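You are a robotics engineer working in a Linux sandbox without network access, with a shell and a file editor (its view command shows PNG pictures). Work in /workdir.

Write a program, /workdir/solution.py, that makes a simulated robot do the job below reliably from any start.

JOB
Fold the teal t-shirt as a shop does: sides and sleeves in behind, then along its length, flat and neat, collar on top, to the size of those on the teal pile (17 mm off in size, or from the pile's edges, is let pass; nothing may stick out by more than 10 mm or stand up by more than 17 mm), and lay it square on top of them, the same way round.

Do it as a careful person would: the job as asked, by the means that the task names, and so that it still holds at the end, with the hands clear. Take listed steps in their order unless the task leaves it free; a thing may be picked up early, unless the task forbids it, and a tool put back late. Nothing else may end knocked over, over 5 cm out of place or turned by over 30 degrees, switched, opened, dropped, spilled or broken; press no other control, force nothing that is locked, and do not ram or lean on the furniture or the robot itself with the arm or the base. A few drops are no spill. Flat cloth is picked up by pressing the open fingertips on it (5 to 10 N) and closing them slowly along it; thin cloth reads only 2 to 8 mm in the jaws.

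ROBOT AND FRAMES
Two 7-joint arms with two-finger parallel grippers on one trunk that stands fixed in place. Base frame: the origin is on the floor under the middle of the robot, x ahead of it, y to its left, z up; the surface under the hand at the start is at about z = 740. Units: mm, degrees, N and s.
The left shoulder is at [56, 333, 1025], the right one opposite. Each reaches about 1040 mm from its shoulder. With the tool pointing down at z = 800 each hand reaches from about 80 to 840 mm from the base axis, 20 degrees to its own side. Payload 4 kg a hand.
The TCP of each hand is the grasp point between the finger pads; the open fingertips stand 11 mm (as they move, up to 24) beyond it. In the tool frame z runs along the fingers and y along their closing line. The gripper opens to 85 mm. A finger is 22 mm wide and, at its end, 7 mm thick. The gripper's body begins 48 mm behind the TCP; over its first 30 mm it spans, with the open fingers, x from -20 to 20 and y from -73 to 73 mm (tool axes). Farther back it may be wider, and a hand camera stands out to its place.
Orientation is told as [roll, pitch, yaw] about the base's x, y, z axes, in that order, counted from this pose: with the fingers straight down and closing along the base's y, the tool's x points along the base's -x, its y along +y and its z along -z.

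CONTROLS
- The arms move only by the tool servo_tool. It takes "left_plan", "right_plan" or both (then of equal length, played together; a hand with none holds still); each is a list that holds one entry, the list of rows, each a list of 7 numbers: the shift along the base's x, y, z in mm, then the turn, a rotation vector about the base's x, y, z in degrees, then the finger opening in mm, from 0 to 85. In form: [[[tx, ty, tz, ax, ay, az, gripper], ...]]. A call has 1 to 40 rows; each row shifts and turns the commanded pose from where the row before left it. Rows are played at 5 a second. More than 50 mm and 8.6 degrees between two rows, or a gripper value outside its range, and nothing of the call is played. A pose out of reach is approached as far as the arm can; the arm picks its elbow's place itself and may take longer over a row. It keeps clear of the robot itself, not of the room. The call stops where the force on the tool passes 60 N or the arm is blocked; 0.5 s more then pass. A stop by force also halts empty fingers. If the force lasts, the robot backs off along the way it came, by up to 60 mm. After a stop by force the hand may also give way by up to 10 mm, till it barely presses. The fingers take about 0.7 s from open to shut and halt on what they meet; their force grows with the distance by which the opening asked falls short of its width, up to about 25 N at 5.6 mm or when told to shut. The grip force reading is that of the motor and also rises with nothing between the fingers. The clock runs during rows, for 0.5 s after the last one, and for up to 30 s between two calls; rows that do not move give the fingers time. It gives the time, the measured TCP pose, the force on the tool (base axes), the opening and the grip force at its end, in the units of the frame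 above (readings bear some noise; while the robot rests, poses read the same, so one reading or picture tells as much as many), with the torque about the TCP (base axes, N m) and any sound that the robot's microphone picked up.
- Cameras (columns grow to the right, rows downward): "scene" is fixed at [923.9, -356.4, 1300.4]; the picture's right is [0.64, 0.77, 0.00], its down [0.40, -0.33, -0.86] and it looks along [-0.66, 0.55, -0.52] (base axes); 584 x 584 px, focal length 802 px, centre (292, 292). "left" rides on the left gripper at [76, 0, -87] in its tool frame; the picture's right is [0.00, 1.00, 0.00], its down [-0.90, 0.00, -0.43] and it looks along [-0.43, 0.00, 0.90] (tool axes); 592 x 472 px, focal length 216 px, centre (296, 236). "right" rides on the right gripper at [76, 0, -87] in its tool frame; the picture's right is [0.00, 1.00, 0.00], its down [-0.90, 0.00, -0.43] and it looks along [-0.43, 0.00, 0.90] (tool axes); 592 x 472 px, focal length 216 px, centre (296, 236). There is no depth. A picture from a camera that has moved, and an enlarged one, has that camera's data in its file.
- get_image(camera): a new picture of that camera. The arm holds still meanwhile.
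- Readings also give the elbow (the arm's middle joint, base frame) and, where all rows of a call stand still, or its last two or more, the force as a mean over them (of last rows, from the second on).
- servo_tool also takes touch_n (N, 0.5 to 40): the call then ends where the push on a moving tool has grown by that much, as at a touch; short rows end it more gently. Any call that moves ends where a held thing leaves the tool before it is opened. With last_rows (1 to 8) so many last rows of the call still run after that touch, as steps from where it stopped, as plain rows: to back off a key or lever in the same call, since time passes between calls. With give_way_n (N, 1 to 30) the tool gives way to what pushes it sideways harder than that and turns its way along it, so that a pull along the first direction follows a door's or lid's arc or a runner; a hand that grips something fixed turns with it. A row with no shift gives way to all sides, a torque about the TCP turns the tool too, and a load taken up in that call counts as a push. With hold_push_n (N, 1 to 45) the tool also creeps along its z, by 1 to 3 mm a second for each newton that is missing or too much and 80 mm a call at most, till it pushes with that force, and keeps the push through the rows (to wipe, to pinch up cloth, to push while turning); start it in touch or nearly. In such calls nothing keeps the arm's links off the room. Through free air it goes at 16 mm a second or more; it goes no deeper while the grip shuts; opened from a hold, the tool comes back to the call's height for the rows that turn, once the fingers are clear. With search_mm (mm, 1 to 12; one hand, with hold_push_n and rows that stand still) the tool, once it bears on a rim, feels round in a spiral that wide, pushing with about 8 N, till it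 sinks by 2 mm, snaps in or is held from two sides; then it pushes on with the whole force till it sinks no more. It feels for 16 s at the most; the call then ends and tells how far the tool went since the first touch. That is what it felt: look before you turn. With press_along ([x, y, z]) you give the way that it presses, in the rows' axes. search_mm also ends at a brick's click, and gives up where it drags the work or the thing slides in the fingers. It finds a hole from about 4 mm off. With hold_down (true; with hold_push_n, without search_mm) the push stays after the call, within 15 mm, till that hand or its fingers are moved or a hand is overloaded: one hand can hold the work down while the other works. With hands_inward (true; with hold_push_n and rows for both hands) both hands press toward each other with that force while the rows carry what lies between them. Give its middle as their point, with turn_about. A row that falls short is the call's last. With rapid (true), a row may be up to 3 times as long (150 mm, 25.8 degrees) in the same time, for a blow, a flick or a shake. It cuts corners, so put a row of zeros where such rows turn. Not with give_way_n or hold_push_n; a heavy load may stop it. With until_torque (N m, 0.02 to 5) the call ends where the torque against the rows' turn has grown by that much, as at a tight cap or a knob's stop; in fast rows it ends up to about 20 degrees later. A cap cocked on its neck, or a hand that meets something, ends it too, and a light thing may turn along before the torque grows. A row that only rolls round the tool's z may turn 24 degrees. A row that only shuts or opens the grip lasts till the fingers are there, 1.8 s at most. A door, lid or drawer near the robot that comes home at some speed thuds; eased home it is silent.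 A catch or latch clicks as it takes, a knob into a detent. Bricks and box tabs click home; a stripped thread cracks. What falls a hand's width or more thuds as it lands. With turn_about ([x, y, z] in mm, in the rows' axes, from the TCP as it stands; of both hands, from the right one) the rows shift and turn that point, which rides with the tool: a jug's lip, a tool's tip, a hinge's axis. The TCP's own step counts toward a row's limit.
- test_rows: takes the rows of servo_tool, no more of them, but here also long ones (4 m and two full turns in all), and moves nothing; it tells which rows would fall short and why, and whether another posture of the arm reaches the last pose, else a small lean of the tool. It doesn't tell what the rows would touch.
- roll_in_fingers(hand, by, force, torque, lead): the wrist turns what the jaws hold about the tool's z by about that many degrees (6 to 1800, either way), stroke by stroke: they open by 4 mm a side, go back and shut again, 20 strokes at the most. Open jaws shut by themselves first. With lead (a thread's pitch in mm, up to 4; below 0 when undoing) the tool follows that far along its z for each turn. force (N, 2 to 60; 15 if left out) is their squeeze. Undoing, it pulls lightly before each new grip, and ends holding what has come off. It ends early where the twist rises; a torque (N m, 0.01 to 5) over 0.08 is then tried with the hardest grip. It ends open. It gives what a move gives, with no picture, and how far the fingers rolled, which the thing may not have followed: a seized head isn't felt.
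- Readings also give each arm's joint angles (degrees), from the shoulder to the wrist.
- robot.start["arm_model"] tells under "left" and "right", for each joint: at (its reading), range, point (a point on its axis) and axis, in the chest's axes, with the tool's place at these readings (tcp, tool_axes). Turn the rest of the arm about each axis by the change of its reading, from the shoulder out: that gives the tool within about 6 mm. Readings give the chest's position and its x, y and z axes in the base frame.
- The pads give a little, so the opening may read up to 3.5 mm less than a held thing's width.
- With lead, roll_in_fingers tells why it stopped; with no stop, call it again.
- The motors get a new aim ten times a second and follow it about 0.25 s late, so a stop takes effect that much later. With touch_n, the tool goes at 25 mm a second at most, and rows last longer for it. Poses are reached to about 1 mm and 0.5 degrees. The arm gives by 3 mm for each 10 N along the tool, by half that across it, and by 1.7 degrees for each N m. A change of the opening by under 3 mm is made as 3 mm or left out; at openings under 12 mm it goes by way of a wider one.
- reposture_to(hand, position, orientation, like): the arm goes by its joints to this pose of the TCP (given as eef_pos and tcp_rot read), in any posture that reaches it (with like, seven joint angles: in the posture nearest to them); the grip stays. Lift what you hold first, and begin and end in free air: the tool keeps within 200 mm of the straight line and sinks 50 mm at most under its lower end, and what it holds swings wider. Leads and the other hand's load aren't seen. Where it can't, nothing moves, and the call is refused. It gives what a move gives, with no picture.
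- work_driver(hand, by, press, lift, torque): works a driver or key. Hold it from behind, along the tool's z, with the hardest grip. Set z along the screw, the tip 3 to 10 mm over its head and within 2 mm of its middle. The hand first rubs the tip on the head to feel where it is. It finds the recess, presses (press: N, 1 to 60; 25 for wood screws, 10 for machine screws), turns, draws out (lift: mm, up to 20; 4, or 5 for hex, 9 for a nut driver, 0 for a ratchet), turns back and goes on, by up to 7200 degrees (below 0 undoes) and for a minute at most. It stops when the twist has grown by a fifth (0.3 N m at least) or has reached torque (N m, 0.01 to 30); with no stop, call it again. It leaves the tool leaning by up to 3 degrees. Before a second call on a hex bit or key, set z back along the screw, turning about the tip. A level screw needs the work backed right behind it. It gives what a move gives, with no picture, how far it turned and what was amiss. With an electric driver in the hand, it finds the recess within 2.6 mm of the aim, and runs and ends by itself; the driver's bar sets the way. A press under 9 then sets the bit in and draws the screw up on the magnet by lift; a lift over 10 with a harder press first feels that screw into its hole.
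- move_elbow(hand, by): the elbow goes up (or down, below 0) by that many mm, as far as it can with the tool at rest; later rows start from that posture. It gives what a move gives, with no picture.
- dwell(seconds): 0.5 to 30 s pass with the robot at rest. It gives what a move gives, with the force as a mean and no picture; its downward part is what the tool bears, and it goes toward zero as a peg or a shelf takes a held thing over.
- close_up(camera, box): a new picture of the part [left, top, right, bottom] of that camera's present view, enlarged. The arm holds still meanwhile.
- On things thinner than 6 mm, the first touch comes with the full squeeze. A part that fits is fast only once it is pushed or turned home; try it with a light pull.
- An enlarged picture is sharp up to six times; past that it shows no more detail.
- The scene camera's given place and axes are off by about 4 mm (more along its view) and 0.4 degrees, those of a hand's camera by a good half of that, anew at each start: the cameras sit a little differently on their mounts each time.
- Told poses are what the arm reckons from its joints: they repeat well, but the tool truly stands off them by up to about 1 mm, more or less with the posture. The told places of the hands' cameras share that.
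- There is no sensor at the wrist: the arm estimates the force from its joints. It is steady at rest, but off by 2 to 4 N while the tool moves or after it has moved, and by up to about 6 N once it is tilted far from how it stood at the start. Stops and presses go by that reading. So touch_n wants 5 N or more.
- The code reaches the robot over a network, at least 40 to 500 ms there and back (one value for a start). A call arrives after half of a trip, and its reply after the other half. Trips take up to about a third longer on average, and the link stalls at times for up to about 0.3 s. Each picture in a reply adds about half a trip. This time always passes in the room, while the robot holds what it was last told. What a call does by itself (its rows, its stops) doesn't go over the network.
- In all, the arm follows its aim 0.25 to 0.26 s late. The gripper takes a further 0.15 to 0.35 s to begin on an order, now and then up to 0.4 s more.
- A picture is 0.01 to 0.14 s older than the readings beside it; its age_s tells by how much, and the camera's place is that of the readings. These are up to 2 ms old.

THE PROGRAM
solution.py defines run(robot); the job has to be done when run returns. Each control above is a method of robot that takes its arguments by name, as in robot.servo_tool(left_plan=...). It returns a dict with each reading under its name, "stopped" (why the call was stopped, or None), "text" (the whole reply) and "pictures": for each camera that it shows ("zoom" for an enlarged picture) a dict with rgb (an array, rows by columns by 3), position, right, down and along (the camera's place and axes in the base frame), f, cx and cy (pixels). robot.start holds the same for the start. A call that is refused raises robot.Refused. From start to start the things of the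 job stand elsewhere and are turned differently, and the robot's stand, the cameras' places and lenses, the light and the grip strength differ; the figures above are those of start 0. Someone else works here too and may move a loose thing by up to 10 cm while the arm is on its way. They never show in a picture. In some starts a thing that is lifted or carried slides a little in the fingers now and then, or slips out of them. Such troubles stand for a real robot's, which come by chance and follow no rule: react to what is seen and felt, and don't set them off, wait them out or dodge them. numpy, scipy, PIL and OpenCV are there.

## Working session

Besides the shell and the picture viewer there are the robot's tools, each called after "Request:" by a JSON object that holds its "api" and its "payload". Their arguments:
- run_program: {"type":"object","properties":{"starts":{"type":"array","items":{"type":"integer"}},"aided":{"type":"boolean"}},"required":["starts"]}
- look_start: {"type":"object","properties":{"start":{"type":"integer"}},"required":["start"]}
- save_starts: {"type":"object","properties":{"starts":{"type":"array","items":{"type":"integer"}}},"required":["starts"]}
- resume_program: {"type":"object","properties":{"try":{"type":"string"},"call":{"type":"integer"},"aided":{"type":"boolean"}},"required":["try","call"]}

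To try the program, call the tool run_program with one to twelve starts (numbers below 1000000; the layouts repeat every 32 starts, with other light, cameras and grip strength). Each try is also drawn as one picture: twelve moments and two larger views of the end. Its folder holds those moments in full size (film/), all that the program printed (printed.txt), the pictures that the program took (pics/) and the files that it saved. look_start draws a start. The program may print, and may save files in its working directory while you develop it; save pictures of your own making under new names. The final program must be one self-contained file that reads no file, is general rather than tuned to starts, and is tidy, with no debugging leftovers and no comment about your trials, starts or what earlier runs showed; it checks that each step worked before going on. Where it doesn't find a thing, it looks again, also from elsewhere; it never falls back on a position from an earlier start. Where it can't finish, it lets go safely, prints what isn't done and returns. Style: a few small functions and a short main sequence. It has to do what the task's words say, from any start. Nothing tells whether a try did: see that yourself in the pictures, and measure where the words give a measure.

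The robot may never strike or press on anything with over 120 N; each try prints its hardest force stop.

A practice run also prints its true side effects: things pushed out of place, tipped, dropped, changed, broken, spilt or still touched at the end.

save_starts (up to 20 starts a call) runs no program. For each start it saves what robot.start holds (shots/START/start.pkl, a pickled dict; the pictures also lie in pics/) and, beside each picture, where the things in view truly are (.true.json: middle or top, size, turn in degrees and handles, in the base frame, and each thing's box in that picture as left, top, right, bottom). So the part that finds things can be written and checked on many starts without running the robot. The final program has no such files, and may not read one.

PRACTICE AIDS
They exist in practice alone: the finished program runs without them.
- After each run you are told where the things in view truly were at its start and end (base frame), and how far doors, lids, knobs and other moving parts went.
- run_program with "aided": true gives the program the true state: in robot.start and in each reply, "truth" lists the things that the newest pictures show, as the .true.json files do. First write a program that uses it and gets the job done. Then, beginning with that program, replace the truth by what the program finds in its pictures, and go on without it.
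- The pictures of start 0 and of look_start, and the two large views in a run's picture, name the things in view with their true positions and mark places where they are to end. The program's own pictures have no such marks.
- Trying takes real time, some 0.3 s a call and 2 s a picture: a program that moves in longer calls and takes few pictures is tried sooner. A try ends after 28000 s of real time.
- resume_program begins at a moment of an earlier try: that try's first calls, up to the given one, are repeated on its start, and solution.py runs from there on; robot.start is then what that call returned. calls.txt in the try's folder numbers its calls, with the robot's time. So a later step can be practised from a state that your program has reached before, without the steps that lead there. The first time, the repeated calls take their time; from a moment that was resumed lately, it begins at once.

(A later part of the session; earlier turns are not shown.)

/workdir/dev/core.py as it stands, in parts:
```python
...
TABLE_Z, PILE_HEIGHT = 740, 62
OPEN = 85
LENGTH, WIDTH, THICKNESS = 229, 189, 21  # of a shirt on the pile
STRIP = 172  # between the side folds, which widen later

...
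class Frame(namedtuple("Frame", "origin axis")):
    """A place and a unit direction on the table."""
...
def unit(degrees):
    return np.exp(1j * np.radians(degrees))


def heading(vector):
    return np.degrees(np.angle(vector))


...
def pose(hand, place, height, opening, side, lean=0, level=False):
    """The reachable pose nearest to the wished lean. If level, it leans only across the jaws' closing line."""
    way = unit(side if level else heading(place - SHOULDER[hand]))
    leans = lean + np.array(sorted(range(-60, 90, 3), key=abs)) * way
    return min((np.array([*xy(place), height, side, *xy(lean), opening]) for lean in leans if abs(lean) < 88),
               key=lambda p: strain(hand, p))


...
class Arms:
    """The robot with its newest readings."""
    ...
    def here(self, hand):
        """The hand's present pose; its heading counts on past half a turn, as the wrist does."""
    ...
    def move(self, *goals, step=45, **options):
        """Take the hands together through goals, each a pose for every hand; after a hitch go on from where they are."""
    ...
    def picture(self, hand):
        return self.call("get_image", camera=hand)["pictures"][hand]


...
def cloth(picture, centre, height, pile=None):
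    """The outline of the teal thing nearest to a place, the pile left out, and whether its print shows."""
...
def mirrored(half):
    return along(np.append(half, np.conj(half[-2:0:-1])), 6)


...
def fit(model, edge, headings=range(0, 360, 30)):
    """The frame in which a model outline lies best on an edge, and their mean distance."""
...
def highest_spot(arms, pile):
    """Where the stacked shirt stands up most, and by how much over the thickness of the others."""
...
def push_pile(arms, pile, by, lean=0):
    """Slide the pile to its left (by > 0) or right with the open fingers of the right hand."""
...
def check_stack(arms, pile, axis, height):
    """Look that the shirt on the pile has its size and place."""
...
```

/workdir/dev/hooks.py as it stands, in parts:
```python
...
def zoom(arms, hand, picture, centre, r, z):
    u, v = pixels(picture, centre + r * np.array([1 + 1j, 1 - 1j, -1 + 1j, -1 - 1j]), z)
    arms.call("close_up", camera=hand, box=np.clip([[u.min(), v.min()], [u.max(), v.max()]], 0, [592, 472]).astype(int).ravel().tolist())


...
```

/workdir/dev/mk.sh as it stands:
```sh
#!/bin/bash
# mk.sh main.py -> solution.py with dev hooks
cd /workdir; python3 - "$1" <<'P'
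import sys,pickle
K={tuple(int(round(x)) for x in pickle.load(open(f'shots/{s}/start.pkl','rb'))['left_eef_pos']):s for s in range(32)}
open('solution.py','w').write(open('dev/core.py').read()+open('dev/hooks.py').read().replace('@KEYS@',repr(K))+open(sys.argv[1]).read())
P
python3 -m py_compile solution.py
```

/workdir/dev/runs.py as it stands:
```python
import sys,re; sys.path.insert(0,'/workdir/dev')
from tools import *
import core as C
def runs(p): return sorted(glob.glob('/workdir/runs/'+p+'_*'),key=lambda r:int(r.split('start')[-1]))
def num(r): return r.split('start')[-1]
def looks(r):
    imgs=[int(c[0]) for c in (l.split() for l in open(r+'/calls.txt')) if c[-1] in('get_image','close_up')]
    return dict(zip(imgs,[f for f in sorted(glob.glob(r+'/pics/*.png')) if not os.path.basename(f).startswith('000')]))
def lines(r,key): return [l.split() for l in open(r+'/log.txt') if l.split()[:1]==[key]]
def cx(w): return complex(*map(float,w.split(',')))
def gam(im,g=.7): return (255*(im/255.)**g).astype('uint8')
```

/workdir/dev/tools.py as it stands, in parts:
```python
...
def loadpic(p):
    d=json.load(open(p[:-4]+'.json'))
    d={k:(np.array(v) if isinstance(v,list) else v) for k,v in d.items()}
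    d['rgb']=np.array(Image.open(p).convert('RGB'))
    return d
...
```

```bash
cd /workdir; sed -n 660,940p solution.py
```

```text
    grips = {}
    for hand in HANDS:
        side, across, tilt = heading(places[hand] - SHOULDER[hand]), places[OTHER[hand]] - places[hand], 18
        if abs(across) < 210:
            side, tilt = heading(across) + np.clip(wrap(side - heading(across)), -45, 45), 24
        grips[hand] = Grip(places[hand], side, tilt * unit(side))
    return grips


def end_grips(view, edge, half=np.inf):
    """Grips on the corners of the end to which a frame points, within half of its axis; far ones turn toward their arm."""
    local, grips = view.local(edge), {}
    for hand, k in SIGN.items():
        place = view(far_corner(local.real + 1j * np.clip(local.imag, -half, half), k))
        arm = place - SHOULDER[hand]
        most = np.interp(abs(arm), [650, 750], [150, 40])
        side = heading(arm) + np.clip(heading(view.axis / arm), -most, most)
        grips[hand] = side_grip(Frame(place, unit(side)), 0, k)
    return grips


def near_grips(work, edge):
    """Grips on the two corners that lie toward the robot."""
    mirror = -np.conj(work.local(edge))
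    return {h: side_grip(work, -np.conj(far_corner(mirror, k)), k) for h, k in SIGN.items()}


def open_further(arms, work, edge, face, pile):
    """Lift and lay the shirt once: to turn it round or over if it lies open, else by a straight far edge or by two corners."""
    if area(edge) > .75 * area(mirrored(SHIRT)):
        view = fit(mirrored(SHIRT), edge)[0].at(0, -1 if face else 1)
        off = heading(view.axis / work.axis)
        if abs(off) > 115:
            return draw_out(arms, work, end_grips(view.at(0, -1j * off), edge, 170), pile)
        grips = end_grips(view, edge, 165)
        return draw_in(arms, work, grips) if face else draw_out(arms, work, grips, pile)
    grips = end_grips(work, edge)
    across = grips["left"].place - grips["right"].place
    local = edge * unit(90 - heading(across))
    if area(edge) > 50000 and abs(across) > 165 and width_at(local, local.real.max() - 30) > 175:
        return draw_out(arms, work, grips, pile)
    return draw_in(arms, work, heap_grips(work, edge))


def lies_flat(edge):
    """Whether an outline is that of the open shirt along the axis, from the origin to its hem."""
    shirt, error = fit(mirrored(SHIRT), edge, [0])
    hem = far_corner(edge, 1) - far_corner(edge, -1)
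    return error < 7.2 and abs(shirt.origin - 225) < 60 and 235 < hem.imag < 310 and abs(hem.real) < 45 and edge.real.min() < 38


def lay_flat(arms, work, pile, heap):
    """Work the shirt till it lies flat on its front, collar toward the robot; tell its outline."""
    edge, face = find(arms, "left" if heap.imag > -120 else "right", Frame(heap, work.axis), 420, 12, pile)
    before = 0
    for _ in range(10):
        if not face and lies_flat(work.local(edge)):
            return edge
        stuck = not face and area(edge) > 70000 and abs(area(edge) - before) < 5000
        before = 0 if stuck else area(edge)
        try:
            if stuck:
                draw_in(arms, work, near_grips(work, edge))
            else:
                open_further(arms, work, edge, face, pile)
        except Trouble:
            set_down(arms)
        edge, face = find(arms, "left", work.at(225), 540, 5, pile)
    raise Trouble("the shirt does not lie flat")


# ---------------------------------------------------------------- folding

def side_grips(shirt, edge, side):
    """Grips on one side's hem corner, for the hand of that side, and on its cuff, for the other."""
    k, local = SIGN[side], shirt.local(edge)
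    s = np.clip(extreme(local[local.real < 200], 1j * k).real + 10, 115, 140)
    cuff = Grip(shirt(s + 1j * (side_at(local, s, k) - 12 * k)), heading(shirt.axis) + 25 * k, 25 * unit(25 * k) * shirt.axis)
    return {side: side_grip(shirt, far_corner(local, k), k), OTHER[side]: cuff}


def drag(arms, shirt, edge, side, by):
    """Draw the shirt toward one side, so that its other sleeve unrolls from under it; tell the grips then."""
    grips = side_grips(shirt, edge, side)
    pinch(arms, grips, 28, 38, OTHER[side])
    grips = {h: grip._replace(place=grip.place + 1j * SIGN[side] * by * shirt.axis) for h, grip in grips.items()}
    arms.move({h: pose(h, grip.place, 14, 0, grip.side, grip.lean) for h, grip in grips.items()}, step=20)
    return grips


def turn_in(arms, shirt, grips, side):
    """Carry the held hem corner and cuff over the back, as if mirrored in the fold."""
    k, goals = SIGN[side], {}
    for hand, grip in grips.items():
        slack, lean = (34, (-25, 0, 10)) if hand == side else (41, (-45, -10, 15))
        goals[hand] = side_grip(shirt, np.conj(shirt.local(grip.place)) + 1j * k * (STRIP + slack), k, *lean)
    arc = ((.07, .21, .07), (.25, .36, .25), (.5, .42, .5), (.75, .36, .75), (.93, .21, .93), (1, .03, 1))
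    arms.move(*turned(grips, goals, arc), step=30)
    let_go(arms, grips)


def fold_side(arms, shirt, pile, side, edge):
    """Fold in what lies beyond one side's fold till nothing does; tell the outline then."""
    for _ in range(3):
        grips = {h: grip for h, grip in side_grips(shirt, edge, side).items()
                 if SIGN[side] * shirt.local(grip.place).imag > STRIP / 2 + 24}
        if not grips:
            return edge
        pinch(arms, grips, 28, 38, OTHER[side])
        turn_in(arms, shirt, grips, side)
        edge, _ = find(arms, "left", shirt.at(215), 540, 9, pile)
    raise Trouble(f"the {side} side does not stay folded")


def fold_sides(arms, work, pile, edge):
    """Free both sleeves and fold the sides with them over the back; tell the strip's frame and outline."""
    drag(arms, collar_frame(edge, work), edge, "left", 70)
    open_outward(arms, dict.fromkeys(HANDS, 1j * work.axis), 34, 10)
    edge, _ = find(arms, "left", work.at(225 + 60j), 540, 5, pile)
    shirt = collar_frame(edge, work)
    turn_in(arms, shirt.at(-80j), drag(arms, shirt, edge, "right", 80), "right")
    shirt = shirt.at(-80j)
    edge = fold_side(arms, shirt, pile, "right", find(arms, "left", shirt.at(215), 540, 9, pile)[0])
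    a, b = (s + 1j * side_at(shirt.local(edge), s, -1) for s in (70, 370))
    shirt = shirt.at(a, b - a).at(-70 + .5j * STRIP)
    edge = fold_side(arms, shirt, pile, "left", edge)
    return strip_frame(edge, shirt), edge


def fold_length(arms, strip, edge):
    """Roll the collar's half over on the hem's, so low that the sleeves stay between the two."""
    local = strip.local(edge)
    places = {h: 38 + 1j * (side_at(local, 45, k) - 20 * k) for h, k in SIGN.items()}
    half = abs(places["left"] - places["right"]) / 2 + 4
    grips = {h: side_grip(strip, places[h], k, 12, 155, -20, 1) for h, k in SIGN.items()}
    goals = {h: side_grip(strip, end_at(local, 0) - 10 + 1j * half * k, k, 24, 0, 20) for h, k in SIGN.items()}
    pinch(arms, grips, 32, 40)
    course = ((.02, .06, .15), (.07, .1, .45), (.17, .12, .75), (.3, .12, 1), (.6, .12, 1), (.85, .15, 1),
              (.966, .155, 1), (.992, .07, 1), (1, .01, 1))
    arms.move(*turned(grips, goals, course), step=30)
    open_outward(arms, sideways(strip), 36)


# ---------------------------------------------------------------- stacking

def take_packet(arms, strip, hem, pile):
    """Take all layers at both sides of the open end; tell the grips' frame and its distances from the middle and the fold."""
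    for bite, margin in ((46, 28), (56, 42), (60, 50)):
        edge, face = find(arms, "left", strip.at(330), 440, 14, pile)
        packet = packet_frame(edge, strip)
        top, below = packet.local(edge), packet.local(hem)
        if not face or abs(np.ptp(top.real) - LENGTH) > 30 or np.ptp(top.imag) > WIDTH + 30:
            raise Trouble("the shirt is not folded to size")
        s = min(top.real.max() - 58, end_at(below, 0) - margin)
        outer = {h: k * side_at(top, s - 10, k) + 15 for h, k in SIGN.items()}
        inset = max(outer[h] - 15 - k * side_at(below, s + ds, k) for h, k in SIGN.items() for ds in (-10, 12))
        gap = min(bite + 15 + np.clip(inset, 0, 14), OPEN)
        places = {h: s + 1j * k * (outer[h] - .65 * gap) for h, k in SIGN.items()}
        pinch(arms, {h: side_grip(packet, places[h], k, 16, 0, 20, .3) for h, k in SIGN.items()}, 38, gap, force=9)
        held, half = packet.at(sum(places.values()) / 2), arms.half_span()
        arms.move(pair(held, -8, 45, half, 20, 22), pair(held, -22, 80, half, 20, 22), step=30)
        arms.move(pair(held, -22, 80, half + 30, 20, 22), step=3.1, touch_n=5)
        if all(arms.holds(h) and not layer_left_behind(arms.picture(h), h) for h in HANDS):
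            return held, s, s - top.real.min()
        half = arms.half_span() - 3
        arms.move(pair(held, -8, 45, half, 20, 22), pair(held, 2, 14, half, 20, 22), step=25)
        open_outward(arms, sideways(packet), 40, 6)
    raise Trouble("the fingers do not hold all layers")


def stack(arms, held, at, hang, pile):
    """Lift the held packet till it hangs, carry it over and draw it down on the pile, allowing for how askew it hangs."""
    half, top = arms.half_span() - 5, PILE_HEIGHT
    high = top + hang + 35
    arms.move(*(pair(held, s, z, half, tilt, 22) for s, z, tilt in ((-60, 130, 15), (-140, hang + 20, 10), (-170, high, 5))),
              step=30)
    arms.raise_elbows(["right"])
    sway = np.mean([hanging_corner(arms.picture(h), h, held.at(-170), top + 60) for h in HANDS])
    goal, near = pile.at(-5 - 1j * (1.5 + .3 * sway), unit(-1)), at - hang
    arms.move(pair(Frame(goal(0) + 100j, goal.axis), -100, high, half, 0, 22, 0, 10), step=35)
    arms.raise_elbows(["right"])
    if not all(map(arms.holds, HANDS)):
        arms.move(pair(held, -170, high, half, 5, 22), pair(held, 0, 15, half, 20, 22))
        raise Trouble("the folded shirt slipped from the fingers")
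    way = ((near, hang + 35, 0), (near, hang - 5, 0), (near + 25, hang - 55, 5), (at - 18, 45, 18), (at + 4, 18, 20))
    way = [pair(goal, s, top + z, half, tilt, 22, 0, 10) for s, z, tilt in way]
    for poses in way:  # the more a hand leans inward, the lower its side hangs
        poses["left"][2] -= .22 * (sum(complex(*p[4:6]) for p in poses.values()) / pile.axis).imag
    arms.move(*way, step=25)
    open_outward(arms, sideways(pile), 40, 6)


def pat(arms, pile, pats):
    """Press the shirt flat on the pile with the right hand's open fingertips."""
    for place, gap, force in pats:
        above, near = ({"right": pose("right", pile(place), PILE_HEIGHT + z, gap, heading(pile.axis), 0, True)} for z in (70, 50))
        arms.move(above, above, near)
        press(arms, {"right": gap}, 48, force)
        arms.move(above)


def flatten(arms, pile):
    """Pat the stacked shirt all over, then wherever it still stands up; tell by how much it does in the end."""
    arms.move({"left": rest_pose("left")})
    pats = PATS
    for allowed in (12, 15, 17):
        pat(arms, pile, pats)
        place, height = highest_spot(arms, pile)
        if height <= allowed:
            break
        pats = [(complex(*np.clip(xy(place), -52, 52)), 30, 16)]
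    return height


def push_pile(arms, pile, by, lean=0):
    """Slide the pile to its left (by > 0) or right with the open fingers of the right hand."""
    k, side = np.sign(by), heading(pile.axis) + 90
    touch = -k * (WIDTH / 2 + 11)

    def at(t, z):
        return {"right": pose("right", pile(1j * t), z, OPEN, side, lean * k * 1j * pile.axis, True)}

    arms.move(at(touch - 30 * k, 180), at(touch - 30 * k, 9))
    arms.move(at(touch + by, 9), at(touch + by - 25 * k, 9), step=10)
    arms.move(at(touch + by - 25 * k, 180))


def fetch_pile(arms, pile, axis):
    """Bring a pile that the left hand cannot serve nearer; tell where it is then."""
    pile = find_pile(arms, pile.origin, axis)
    by = next(t for t in range(0, 1000, 10) if t > 180 or abs(pile(60 + 1j * (60 + t)) - SHOULDER["left"]) < REACH)
    if by < 20:
        return pile
    push_pile(arms, pile, by)
    return find_pile(arms, pile(1j * by), axis)


def check_stack(arms, pile, axis, height):
    """Look that the shirt on the pile has its size and place."""
    edge, face = find(arms, "right", Frame(pile.origin, axis), 430, PILE_HEIGHT + THICKNESS)
    local = pile.local(edge)
    off = np.array([local.real.max(), -local.real.min(), local.imag.max(), -local.imag.min()]) - np.repeat([LENGTH, WIDTH], 2) / 2
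    if not face or off.max() > 10 or off.min() < -17 or abs(off[::2] + off[1::2]).max() > 17:
        raise Trouble(f"the shirt is not square on the pile: its edges are {off.round()} mm off")
    if height > 17:
        raise Trouble(f"the shirt on the pile stands up by {height} mm")


def fold_and_stack(arms):
    work, pile, heap = survey(arms)
    edge = lay_flat(arms, work, pile, heap)
    strip, edge = fold_sides(arms, work, pile, edge)
    fold_length(arms, strip, edge)
    home, pile = pile, fetch_pile(arms, pile, work.axis)
    stack(arms, *take_packet(arms, strip, edge, pile), pile)
    height = flatten(arms, pile)
    back = pile.local(home.origin).imag
    if back < -25:
        push_pile(arms, pile, back, 25)
        pile = pile.at(1j * back)
    check_stack(arms, pile, work.axis, height)


def run(robot):
    arms = Arms(robot)
    try:
        fold_and_stack(arms)
    except Trouble as trouble:
        set_down(arms)
        print("Not done:", trouble)
```

```bash
cd /workdir; ls runs | tail -30; ls runs/036_start114 runs/036_start114/film; tail -30 runs/036_start114/calls.txt | cut -c1-220; cat dev/judge.py; cat dev/sw2.py
```

```text
034_start43
034_start52
034_start53
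034_start77
034_start86
034_start90
035_start100
035_start101
035_start102
035_start103
035_start104
035_start105
035_start106
035_start107
035_start108
035_start109
035_start110
035_start111
036_start112
036_start113
036_start114
036_start115
036_start116
036_start117
036_start118
036_start119
036_start120
036_start121
036_start122
036_start123
runs/036_start114:
calls.txt
film
film.png
pics
printed.txt
solution.py

runs/036_start114/film:
00_0s.png
01_24s.png
02_42s.png
03_63s.png
04_80s.png
05_97s.png
06_132s.png
07_169s.png
08_202s.png
09_239s.png
10_280s.png
11_327s.png
129 287.4 s get_image
130 287.6 s close_up
131 289.6 s servo_tool
132 289.6 s get_image
133 289.8 s close_up
134 291.9 s servo_tool
135 294.4 s servo_tool
136 295.5 s servo_tool
137 296.3 s servo_tool
138 298.5 s servo_tool
139 298.6 s get_image
140 298.7 s close_up
141 299.8 s servo_tool
142 299.8 s get_image
143 299.9 s close_up
144 301.9 s servo_tool
145 304.5 s servo_tool
146 305.6 s servo_tool
147 306.4 s servo_tool
148 308.0 s servo_tool
149 308.1 s get_image
150 308.2 s close_up
151 310.2 s servo_tool
152 310.3 s get_image
153 310.4 s close_up
154 315.4 s servo_tool
155 321.1 s servo_tool
156 322.5 s servo_tool
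157 326.5 s servo_tool
158 326.6 s get_image
# judge.py <try> "start:x,y,yaw ..." : final outline and height of unaided runs against the true pile
from runs import *
T={a.split(':')[0]:list(map(float,a.split(':')[1].split(','))) for a in sys.argv[2].split()}
def outline(p,pile,z):
    g=C.grid(0,150,1.); rgb=cv2.remap(C.blurred(p['rgb'],1),*C.pixels(p,pile(g),z),cv2.INTER_LINEAR)
    teal,ink=C.inks(rgb); m=cv2.morphologyEx((teal|ink).astype('uint8'),cv2.MORPH_CLOSE,np.ones((9,9)))
    c,r=C.contours(m)[0][:,0].T
    return g[r,c]
def view(c,fr,Z,R,N):
    k=np.linspace(R,-R,2*N); im=cv2.remap(c['rgb'],*C.pixels(c,fr(k[:,None]+1j*k),Z),cv2.INTER_CUBIC)
    return cv2.resize(gam(im,.75),(N,N),interpolation=cv2.INTER_AREA)
out=[];lab=[];N=280
for r in runs(sys.argv[1]):
    if num(r) not in T: continue
    x,y,a=T[num(r)]; pile=C.Frame(complex(x,y),C.unit(a+90))
    last=loadpic(sorted(glob.glob(r+'/pics/*right.png'))[-1]); Z=[loadpic(f) for f in sorted(glob.glob(r+'/pics/*zoom.png'))[-2:]]
    q=pile.local(C.cloth(last,pile.origin,83)[0])
    zp=pile
    if Z:
        mid=np.mean([complex(*z['position'][:2]) for z in Z]); 
        if abs(mid-complex(*last['position'][:2]))>25: zp=C.Frame(pile.origin+mid-complex(*last['position'][:2]),pile.axis)
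        g=C.grid(0,72,1); H=C.relief(Z,zp(g),np.arange(62,123)); h=int(H.max())-83; at=g.flat[C.blurred(H,2).argmax()]
    else: h,at=0,0j
    print(f"{num(r)} size {np.ptp(q.real):.0f}x{np.ptp(q.imag):.0f} s {q.real.min():.0f}..{q.real.max():.0f} L/R",*[f"{C.side_at(q,s,1):.0f}/{-C.side_at(q,s,-1):.0f}" for s in (-85,-20,55)],f"max {q.imag.max():.0f}/{-q.imag.min():.0f} up {h} at {at.real:.0f},{at.imag:.0f}",'zooms',len(glob.glob(r+'/pics/*zoom.png')))
    im=view(last,pile,83,140,N); a,b=int(N/2-94.5*N/280),int(N/2-114.5*N/280); cv2.rectangle(im,(a,b),(N-a,N-b),(255,0,0),1)
    out.append(im); lab.append(num(r))
mont(out,4,'/tmp/o.jpg',lab)
from runs import *
D=[]
for t in sys.argv[1:]:
  for r in runs(t):
    fs=[f for f in sorted(glob.glob(r+'/pics/*.png')) if '/000_' not in f]; 
    zi=[i for i,f in enumerate(fs) if 'zoom' in f]
    if not zi: continue
    J=[json.load(open(f[:-4]+'.json')) for f in fs]
    low=[i for i in range(zi[0]) if 'left' in fs[i] and 'right' in fs[i+1] and J[i]['position'][2]<1180 and abs(J[i]['along'][1])>.2 and J[i]['position'][2]>1000][-1]
    a,b=(complex(*J[i]['position'][:2]) for i in (low,low+1)); ax=(a-b)/abs(a-b)*-1j; fr=C.Frame((a+b)/2-66*ax,ax)
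    e=[C.hanging_corner(loadpic(fs[i]),h,fr,122) for i,h in ((low,'left'),(low+1,'right'))]
    pi=[i for i in range(low) if 'right' in fs[i] and J[i]['position'][2]>1100][-1]; p=loadpic(fs[pi]); c=complex(*p['position'][:2])
    edge,_=C.cloth(p,c,53); pile,err=C.fit(C.mirrored(C.FOLDED),edge[abs(edge-c)<200])
    O=[pile.local(C.cloth(loadpic(fs[i-1]),pile.origin,83)[0]) for i in zi[-2:]]
    sd=[(C.side_at(O[0],s,1),-C.side_at(O[1],s,-1)) for s in (-85,-20,55)]
    q=O[0]; W=[i for i in range(pi) if 'left' in fs[i]][-1]; w=loadpic(fs[W]); cw=complex(*w['position'][:2]); se=C.Frame(cw,ax).local(C.cloth(w,cw,9,pile)[0])
    D.append((np.mean(e),*[(a-b)/2 for a,b in sd]))
    print(t,num(r),f"W{np.mean([C.width_at(se,s) for s in (-150,-80,0,80,150)]):.0f} corners {e[0]:.0f} {e[1]:.0f} sway {np.mean(e):+.1f} |",*[f"{a:.0f}/{b:.0f}" for a,b in sd],'| mid',*[f"{x:+.1f}" for x in D[-1][1:]],f"| max {O[0].imag.max():.0f}/{-O[1].imag.min():.0f} s {q.real.min():.0f}..{q.real.max():.0f}")
D=np.array(D)
for i in (1,2,3): print(np.polyfit(D[:,0],D[:,i],1).round(2),D[:,i].mean().round(1),D[:,i].std().round(1))
```

```bash
cd /workdir; ls runs/036_start114/pics | tail -20; cat runs/036_start114/printed.txt | tail -20; python3 - <<'E'
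from PIL import Image
a=[Image.open(f'/workdir/runs/036_start114/film/{n}') for n in ('10_280s.png','11_327s.png')]
print([i.size for i in a])
import glob
f=sorted(glob.glob('/workdir/runs/036_start114/pics/*zoom.png'))[-2:]+sorted(glob.glob('/workdir/runs/036_start114/pics/*right.png'))[-1:]
b=[Image.open(x).convert('RGB') for x in f]
print([i.size for i in b])
W=Image.new('RGB',(1500,1000))
for i,x in enumerate(a): W.paste(x.resize((500,500)),(500*i,0))
for i,x in enumerate(b):
    x.thumbnail((500,500)); W.paste(x,(500*i,500))
W.save('/tmp/o.jpg',quality=88)
E
```

```text
164_zoom.json
164_zoom.png
171_right.json
171_right.png
172_zoom.json
172_zoom.png
174_right.json
174_right.png
175_zoom.json
175_zoom.png
181_right.json
181_right.png
182_zoom.json
182_zoom.png
184_right.json
184_right.png
185_zoom.json
185_zoom.png
191_right.json
191_right.png
Not done: the shirt is not square on the pile: its edges are [  4. -14.  17.  -9.] mm off
[(640, 400), (640, 400)]
[(592, 472), (592, 472), (592, 472)]
```

View /tmp/o.jpg

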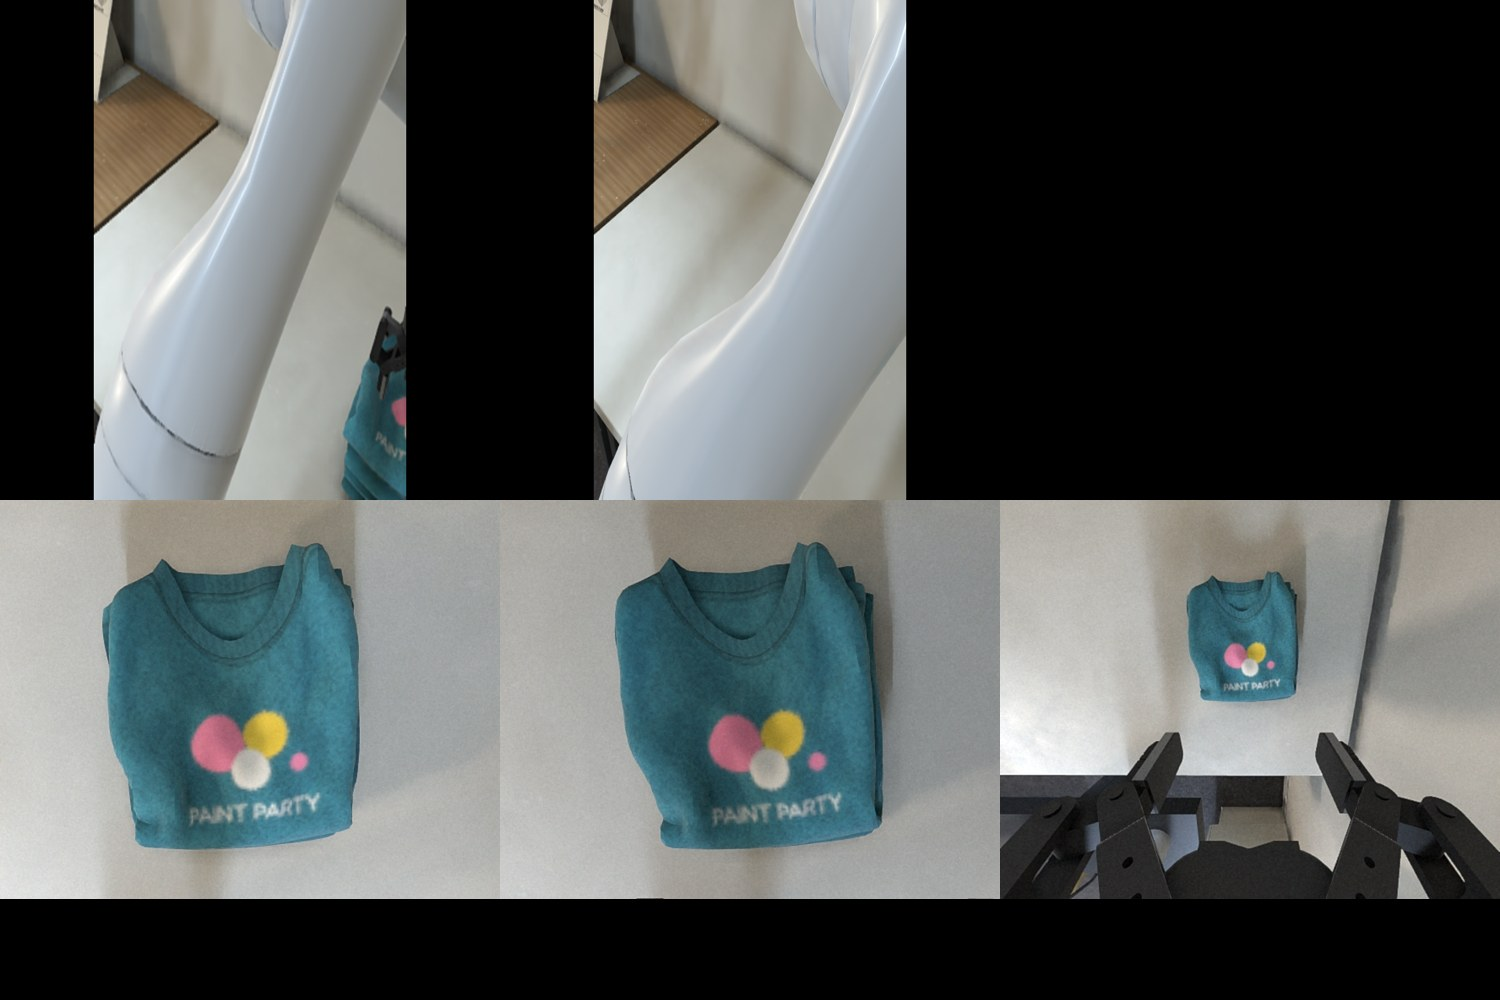

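```bash
cd /workdir; cat mk.sh; cat dev/m9.py; cat dev/runs.py; cd dev; cat > pp.py <<'E'
from runs import *
for t,n in (('036','114'),('035','108'),('035','101')):
    r=[x for x in runs(t) if num(x)==n][0]
    fs=[f for f in sorted(glob.glob(r+'/pics/*.png')) if '/000_' not in f]
    zi=[i for i,f in enumerate(fs) if 'zoom' in f]
    for f in fs[:zi[0]-1]:
        j=json.load(open(f[:-4]+'.json'))
        if 'right' in f and 1100<j['position'][2]<1200 or ('right' in f and abs(j['position'][2]-1170)<40):
            p=loadpic(f); c=complex(*p['position'][:2])
            try:
                edge,_=C.cloth(p,c,53); pile,err=C.fit(C.mirrored(C.FOLDED),edge[abs(edge-c)<200])
                print(n,f[-14:],np.round(pile.origin,1),round(C.heading(pile.axis),1),round(err,1))
            except Exception as e: print(n,f[-14:],'-')
E
python3 pp.py; tail -8 ../runs/035_start108/calls.txt;  tail -8 ../runs/035_start101/calls.txt
```

```text
_check, _spot, _holds, _pat = check_stack, highest_spot, Arms.holds, pat


def highest_spot(arms, pile):
    r = _spot(arms, pile)
    say("NOTE H", complex(r[0]), r[1], *[f"({z - 823:.0f})" for z in truth(arms)[1:]])
    return r


def pat(arms, pile, pats):
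    if len(pats) > 1:
        result(arms, pile, "L", False)
    _pat(arms, pile, pats)


def check_stack(arms, pile, axis, height):
    result(arms, pile, "F", False)
    _check(arms, pile, axis, height)


_move = Arms.move


def move(self, *goals, **options):
    _move(self, *goals, **options)
    if "touch_n" in options and V.get("drop"):
        hand = V.pop("drop")
        say("NOTE drop", hand)
        self.play({hand: [[0, 0, 0, 0, 0, 0, 40]] * 5 + [[0, 30 * SIGN[hand], 10, 0, 0, 0, 40]] * 2})


Arms.move = move


logged("hanging_corner", lambda r, p, h, between, z: say("NOTE c", float(r)))


def main(robot):
    n = start_no(robot)
    V["drop"] = None
    _run(robot)
import sys,re; sys.path.insert(0,'/workdir/dev')
from tools import *
import core as C
def runs(p): return sorted(glob.glob('/workdir/runs/'+p+'_*'),key=lambda r:int(r.split('start')[-1]))
def num(r): return r.split('start')[-1]
def looks(r):
    imgs=[int(c[0]) for c in (l.split() for l in open(r+'/calls.txt')) if c[-1] in('get_image','close_up')]
    return dict(zip(imgs,[f for f in sorted(glob.glob(r+'/pics/*.png')) if not os.path.basename(f).startswith('000')]))
def lines(r,key): return [l.split() for l in open(r+'/log.txt') if l.split()[:1]==[key]]
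def cx(w): return complex(*map(float,w.split(',')))
def gam(im,g=.7): return (255*(im/255.)**g).astype('uint8')
114 /008_right.png (633.9-622.5j) 1.5 1.7
114 /011_right.png (557.9-212.7j) -60.2 9.8
114 /086_right.png (633.7-622.6j) 2.4 1.7
114 /093_right.png (618.2-438.6j) 6.0 1.4
114 /114_right.png (555.9-33.9j) 71.9 15.7
108 /009_right.png (559.9-657.6j) 31.9 1.0
108 /011_right.png (482.2-271j) -74.9 10.7
108 /089_right.png (560.1-657.4j) 31.9 1.0
108 /095_right.png (504.3-576.8j) 34.4 1.0
108 /111_right.png (444.4+120.1j) -57.4 16.0
101 /008_right.png (555.5-579.5j) 21.6 1.1
101 /011_right.png (504.5-186.5j) 32.1 10.8
101 /092_right.png (555.8-579.6j) 21.6 1.2
101 /098_right.png (534.2-537.5j) 23.9 1.1
101 /116_right.png (565.2-50.4j) 88.5 16.0
127 341.3 s get_image
128 341.9 s close_up
129 348.0 s servo_tool
130 352.3 s servo_tool
131 354.8 s servo_tool
132 359.0 s servo_tool
133 371.6 s reposture_to
134 372.1 s get_image
133 294.0 s servo_tool
134 294.1 s get_image
135 294.2 s close_up
136 299.4 s servo_tool
137 303.0 s servo_tool
138 304.3 s servo_tool
139 307.9 s servo_tool
140 308.0 s get_imagecat: mk.sh: No such file or directory
```

```bash
cd /workdir; ls . dev | head -120; cat dev/mk.sh 2>/dev/null
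```

```text
.:
__pycache__
dev
pics
runs
shots
solution.py
start0

dev:
base.py
cal.py
core.py
core_013.py
core_018.py
core_025.py
core_027.py
core_028.py
core_031.py
core_032.py
core_033.py
core_035.py
core_036.py
dec.py
e1.py
e2.py
e3.py
e4.py
e5.py
e6.py
e7.py
fake.py
fw.py
hb.py
hb2.py
hooks.py
hp.py
hp2.py
hp3.py
hp4.py
judge.py
lay.py
layouts.pkl
lib.py
m1.py
m2.py
m3.py
m4.py
m5.py
m6.py
m7.py
m8.py
m9.py
mk.sh
pl.py
pp.py
r1.py
r2.py
r8.py
runs.py
s23.py
sk.py
skew.py
st.py
st2.py
st3.py
st4.py
sum.py
sw.py
sw2.py
t.py
tab.py
tips.py
tools.py
v.py
w.py
wreg.py
wreg2.py
y.py
z.py
#!/bin/bash
# mk.sh main.py -> solution.py with dev hooks
cd /workdir; python3 - "$1" <<'P'
import sys,pickle
K={tuple(int(round(x)) for x in pickle.load(open(f'shots/{s}/start.pkl','rb'))['left_eef_pos']):s for s in range(32)}
open('solution.py','w').write(open('dev/core.py').read()+open('dev/hooks.py').read().replace('@KEYS@',repr(K))+open(sys.argv[1]).read())
P
python3 -m py_compile solution.py
```

```bash
cd /workdir; cat > dev/pb.sh <<'E'
#!/bin/bash
# pb.sh "<pile origin>" heading back lean z
cd /workdir; cp dev/core.py solution.py; cat >> solution.py <<P


def run(robot):
    arms = Arms(robot)
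    pile, by, lean, low = Frame($1, unit($2)), $3, $4, $5
    k, side = np.sign(by), heading(pile.axis) + 90
    touch = -k * (WIDTH / 2 + 11)

    def at(t, z):
        return {"right": pose("right", pile(1j * t), z, OPEN, side, lean * k * 1j * pile.axis, True)}

    print(at(touch, low), at(touch + by, low))
    arms.move(at(touch - 30 * k, 180), at(touch - 30 * k, low))
    arms.picture("scene")
    print(arms.here("right").round(1), arms.state["right_wrist_force"])
    arms.move(at(touch + by, low), step=10)
    print(arms.here("right").round(1), arms.state["right_wrist_force"])
    arms.picture("right")
    arms.move(at(touch + by - 25 * k, low), step=10)
    arms.move(at(touch + by - 25 * k, 180))
    pile = pile.at(1j * by)
    print(pile)
    try:
        check_stack(arms, pile, 1, 0)
    except Trouble as t:
        print(t)
    print(highest_spot(arms, pile))
P
E
chmod +x dev/pb.sh; dev/pb.sh "618.2-438.6j" 6.0 -184 25 9
```

```text
(no output)
```

Request:
{"api": "resume_program", "payload": {"try": "036_start114", "call": 153, "aided": true}}

```text
start 114: the program ran to its end; ended at 331 s after 14 calls; force stops 0; side effects: none; picture: runs/037_start114/film.png
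truly, at the start (base frame, mm): teal t-shirt middle [573.0, -210.0, 764.0], its own corners (two of the hem, then the upper outer ends) [[561.0, -181.0, 741.0], [552.0, -205.0, 741.0], [603.0, -255.0, 741.0], [490.0, -205.0, 747.0]], the middle of its top edge [633.0, -201.0, 750.0], 23% lying open; folded teal t-shirt middle [635.0, -624.0, 792.0], turned -89.0 degrees; folded teal t-shirt middle [642.0, -617.0, 771.0], turned -88.0 degrees; folded teal t-shirt middle [635.0, -626.0, 750.0], turned -90.0 degrees
truly, at the end (base frame, mm): teal t-shirt middle [633.0, -611.0, 813.0], its own corners (two of the hem, then the upper outer ends) [[740.0, -544.0, 812.0], [725.0, -646.0, 817.0], [618.0, -600.0, 821.0], [604.0, -617.0, 808.0]], the middle of its top edge [747.0, -611.0, 804.0], 29% lying open; folded teal t-shirt middle [639.0, -622.0, 792.0], turned -87.0 degrees; folded teal t-shirt middle [647.0, -621.0, 771.0], turned -87.0 degrees; folded teal t-shirt middle [643.0, -607.0, 750.0], turned -86.0 degrees
{'right': array([ 607.17224713, -333.67794004,    9.        ,   96.        ,
          2.61321158,  -24.86304738,   85.        ])} {'right': array([ 626.40548437, -516.66996879,    9.        ,   96.        ,
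          2.61321158,  -24.86304738,   85.        ])}
[ 603.6 -304.4    8.6   95.8    2.5  -24.9   85. ] [-1.6, 2.1, 0.0]
[ 626.6 -514.7   14.1   95.8    2.8  -25.1   85. ] [-3.3, 8.6, 9.7]
Frame(origin=np.complex128(637.4332372412483-621.5920287477622j), axis=np.complex128(0.9945218953682733+0.10452846326765347j))
the shirt is not square on the pile: its edges are [  3. -13.  17.  -9.] mm off
(np.complex128(-51+72j), 18)
```

```bash
cd /workdir; dev/pb.sh "618.2-438.6j" 6.0 -184 14 4; sed -i 's/^    print(at(touch, low), at(touch + by, low))/    look(arms, "right", Frame(pile.origin, 1), 430); print([(np.round(t["middle"],1).tolist(), t.get("turn")) for t in arms.state["truth"] if "middle" in t])/' solution.py; grep -n "truth" solution.py
```

```text
941:    look(arms, "right", Frame(pile.origin, 1), 430); print([(np.round(t["middle"],1).tolist(), t.get("turn")) for t in arms.state["truth"] if "middle" in t])
```

Request:
{"api": "resume_program", "payload": {"try": "036_start114", "call": 153, "aided": true}}

```text
start 114: the program ran to its end; ended at 330 s after 16 calls; force stops 0; side effects: none; picture: runs/038_start114/film.png
truly, at the start (base frame, mm): teal t-shirt middle [573.0, -210.0, 764.0], its own corners (two of the hem, then the upper outer ends) [[561.0, -181.0, 741.0], [552.0, -205.0, 741.0], [603.0, -255.0, 741.0], [490.0, -205.0, 747.0]], the middle of its top edge [633.0, -201.0, 750.0], 23% lying open; folded teal t-shirt middle [635.0, -624.0, 792.0], turned -89.0 degrees; folded teal t-shirt middle [642.0, -617.0, 771.0], turned -88.0 degrees; folded teal t-shirt middle [635.0, -626.0, 750.0], turned -90.0 degrees
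truly, at the end (base frame, mm): teal t-shirt middle [635.0, -618.0, 813.0], its own corners (two of the hem, then the upper outer ends) [[740.0, -548.0, 811.0], [728.0, -650.0, 817.0], [619.0, -607.0, 821.0], [606.0, -625.0, 808.0]], the middle of its top edge [749.0, -614.0, 804.0], 28% lying open; folded teal t-shirt middle [642.0, -628.0, 792.0], turned -86.0 degrees
[]
[ 604.5 -303.6    3.9   96.     1.5  -14.1   85. ] [-1.6, 1.2, -1.4]
[ 626.1 -516.5    3.4   96.     1.2  -13.6   85. ] [-0.9, 1.6, 0.8]
Frame(origin=np.complex128(637.4332372412483-621.5920287477622j), axis=np.complex128(0.9945218953682733+0.10452846326765347j))
(np.complex128(-47+59j), 18)
```

```bash
cd /workdir; python3 - <<'E'
import re
s=open('dev/core.py').read()
s=s.replace("STRIP = 172","STRIP = 173")
s=s.replace("pile.at(-5 - 1j * (1.5 + .3 * sway), unit(-1))","pile.at(-5 - 1j * (3 + .3 * sway), unit(-.5))")
s=s.replace("at(touch - 30 * k, 180), at(touch - 30 * k, 9))","at(touch - 30 * k, 180), at(touch - 30 * k, 4))")
s=s.replace("at(touch + by, 9), at(touch + by - 25 * k, 9)","at(touch + by, 4), at(touch + by - 25 * k, 4)")
s=s.replace("push_pile(arms, pile, back, 25)","push_pile(arms, pile, back, 14)")
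s=s.replace('''Frame(pile.origin, axis), 430, PILE_HEIGHT + THICKNESS)''','''Frame(pile.origin, axis), 430, PILE_HEIGHT + THICKNESS - 5)''')
open('dev/core.py','w').write(s)
E
diff dev/core.py dev/core_036.py; cp dev/core.py solution.py; cat dev/fake.py; ls shots/3 shots/3/pics; cat shots/3/pics/*scene.true.json | head -60; ls runs | grep -E "start(3|35|67|99)$"; cat dev/lay.py | head -40
```

```text
22c22
< STRIP = 173  # between the side folds, which widen later
---
> STRIP = 172  # between the side folds, which widen later
838c838
<     goal, near = pile.at(-5 - 1j * (3 + .3 * sway), unit(-.5)), at - hang
---
>     goal, near = pile.at(-5 - 1j * (1.5 + .3 * sway), unit(-1)), at - hang
882,883c882,883
<     arms.move(at(touch - 30 * k, 180), at(touch - 30 * k, 4))
<     arms.move(at(touch + by, 4), at(touch + by - 25 * k, 4), step=10)
---
>     arms.move(at(touch - 30 * k, 180), at(touch - 30 * k, 9))
>     arms.move(at(touch + by, 9), at(touch + by - 25 * k, 9), step=10)
899c899
<     edge, face = find(arms, "right", Frame(pile.origin, axis), 430, PILE_HEIGHT + THICKNESS - 5)
---
>     edge, face = find(arms, "right", Frame(pile.origin, axis), 430, PILE_HEIGHT + THICKNESS)
918c918
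<         push_pile(arms, pile, back, 14)
---
>         push_pile(arms, pile, back, 25)
# fake.py <run dir>: kinematic dry run of solution.py that is fed the looks of an earlier try
import sys,pickle,os,glob,json
run=os.path.abspath(sys.argv[1])
sys.path.insert(0,'/workdir'); sys.path.insert(0,'/workdir/dev'); os.chdir('/tmp')
import numpy as np, solution as S
from scipy.spatial.transform import Rotation as Rot
from tools import loadpic
class Fake:
    class Refused(Exception): pass
    def __init__(s,n):
        s.start=pickle.load(open(f'/workdir/shots/{n%32}/start.pkl','rb')); s.st=dict(s.start)
        s.pics={h:[loadpic(f) for f in sorted(glob.glob(run+f'/pics/*_{h}.png'))[1:]] for h in S.HANDS}
        s.pics={h:([p for p in v if p['position'][2]>1050],[p for p in v if p['position'][2]<1050]) for h,v in s.pics.items()}
    def set(s,h,p,R,g):
        s.st[h+'_eef_pos']=list(p); s.st[h+'_tcp_rot']=list(R.as_euler('xyz',degrees=True)); s.st[h+'_finger_gap']=max(g,3)
        f=R.apply([0,0,-1]); lean=S.unit(S.heading(complex(*f[:2])))*np.degrees(np.arccos(np.clip(-f[2],-1,1)))
        side=S.heading(complex(*(S.tool_turn(-180,lean).inv()*R).apply([-1,0,0])[:2]))
        w=np.array(p)-309*f; way=S.heading(complex(*w[:2])-S.SHOULDER[h]); rel=S.wrap(side-way)
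        s.st[h+'_joint angles']=[-S.SIGN[h]*way]+[0]*5+[-rel*S.SIGN[h]]
        s.st[h+'_elbow']=[*S.xy((S.SHOULDER[h]+complex(*p[:2]))/2),1300]
        s.rel=max(getattr(s,'rel',0),abs(rel))
    def reposture_to(s,hand,position,orientation,like):
        s.set(hand,position,Rot.from_euler('xyz',orientation,degrees=True),85); return dict(s.st,stopped=None,text='')
    def servo_tool(s,**a):
        s.rel=0
        for h in S.HANDS:
            if h+'_plan' in a:
                rows=np.array(a[h+'_plan'][0]); assert len(rows)<=40
                if 'touch_n' in a: rows=rows[:3]
                for r in rows:
                    assert np.linalg.norm(r[:3])<50 and np.linalg.norm(r[3:6])<8.6 and 0<=r[6]<=85
                    s.set(h,np.array(s.st[h+'_eef_pos'])+r[:3],Rot.from_rotvec(r[3:6],degrees=True)*Rot.from_euler('xyz',s.st[h+'_tcp_rot'],degrees=True),r[6])
                s.st[h+'_wrist_force']=[0,0,a.get('hold_push_n',0)]
        s.st['clock']+=len(rows)/5+.5
        return dict(s.st,stopped='touch' if 'touch_n' in a else None,text=f'reach rel {s.rel:.0f}' if s.rel>160 else '')
    def get_image(s,camera):
        high,low=s.pics[camera]
        p=low[-1] if s.st[camera+'_finger_gap']<10 else high.pop(0) if len(high)>1 else high[0]
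        return dict(s.st,stopped=None,text='',pictures={camera:p})
    move_elbow=lambda s,**k:dict(s.st,stopped=None,text='')
    def close_up(s,camera,box):
        s.z=getattr(s,'z',0)+1
        return dict(s.st,stopped=None,text='',pictures={'zoom':loadpic(sorted(glob.glob(run+'/pics/*zoom.png'))[-2+(s.z+1)%2])})
S.layer_left_behind=lambda *a:False
S.run(Fake(int(run.split('start')[-1])))
shots/3:
pics
start.pkl

shots/3/pics:
000_left.json
000_left.png
000_left.true.json
000_right.json
000_right.png
000_right.true.json
000_scene.json
000_scene.png
000_scene.true.json
{"time_s": 0.0, "things": [{"name": "teal t-shirt", "centre": [541.0, -419.0, 764.0], "corners": [[526.0, -536.0, 742.0], [652.0, -368.0, 767.0], [578.0, -296.0, 752.0], [439.0, -450.0, 751.0]], "top_z": 808.0, "own_corners": [[564.0, -399.0, 741.0], [539.0, -399.0, 741.0], [509.0, -463.0, 741.0], [517.0, -341.0, 747.0]], "lies_open": 0.23, "neck": [570.0, -473.0, 750.0], "box": [60, 382, 308, 580]}, {"name": "folded teal t-shirt", "centre": [285.0, -692.0, 792.0], "size": [189.0, 229.0, 21.0], "yaw": -166.0, "tilt": 0, "foot_top_z": [782.0, 802.0]}, {"name": "folded teal t-shirt", "centre": [292.0, -692.0, 771.0], "size": [189.0, 229.0, 21.0], "yaw": -165.0, "tilt": 0, "foot_top_z": [758.0, 783.0], "box": [0, 305, 9, 350]}, {"name": "folded teal t-shirt", "centre": [284.0, -688.0, 750.0], "size": [189.0, 229.0, 21.0], "yaw": -168.0, "tilt": 0, "foot_top_z": [738.0, 762.0], "box": [0, 290, 16, 361]}]}009_start3
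import pickle,numpy as np,core as C
L=pickle.load(open('layouts.pkl','rb'))
def each():
  for n,heap,p,h,ta,front,left in L:
    ax=C.unit(ta); table=C.Frame(ax*front,ax); pile=C.Frame(complex(*p),C.unit(h))
    yield n,complex(*heap),pile,table,ax*(front+120+1j*left)
if __name__=='__main__':
  for n,heap,pile,table,le in each():
    try: w=C.work_place(table,le,pile)
    except C.Trouble: print(n,'none'); continue
    q=w.local(pile(C.mirrored(C.FOLDED))); e=q[q.imag.argmax()]
    print(n,'heap %.0f,%.0f'%(heap.real,heap.imag),'table %.0f h%.0f'%(abs(table.origin),C.heading(table.axis)),'work %.0f,%.0f h%.0f'%(w.origin.real,w.origin.imag,C.heading(w.axis)),'pile at s%.0f t%.0f'%(e.real,e.imag),'to hem corner %.0f'%abs(q-(410-150j)).min(),
      'R hem %.0f Rcuff %.0f L %.0f'%(abs(w(435-65j)-C.SHOULDER['right']),abs(w(130+260j)-C.SHOULDER['right']),abs(w(425+140j)-C.SHOULDER['left'])),'left edge %.0f'%(table.local(le).imag-table.local(w(120)).imag))
```

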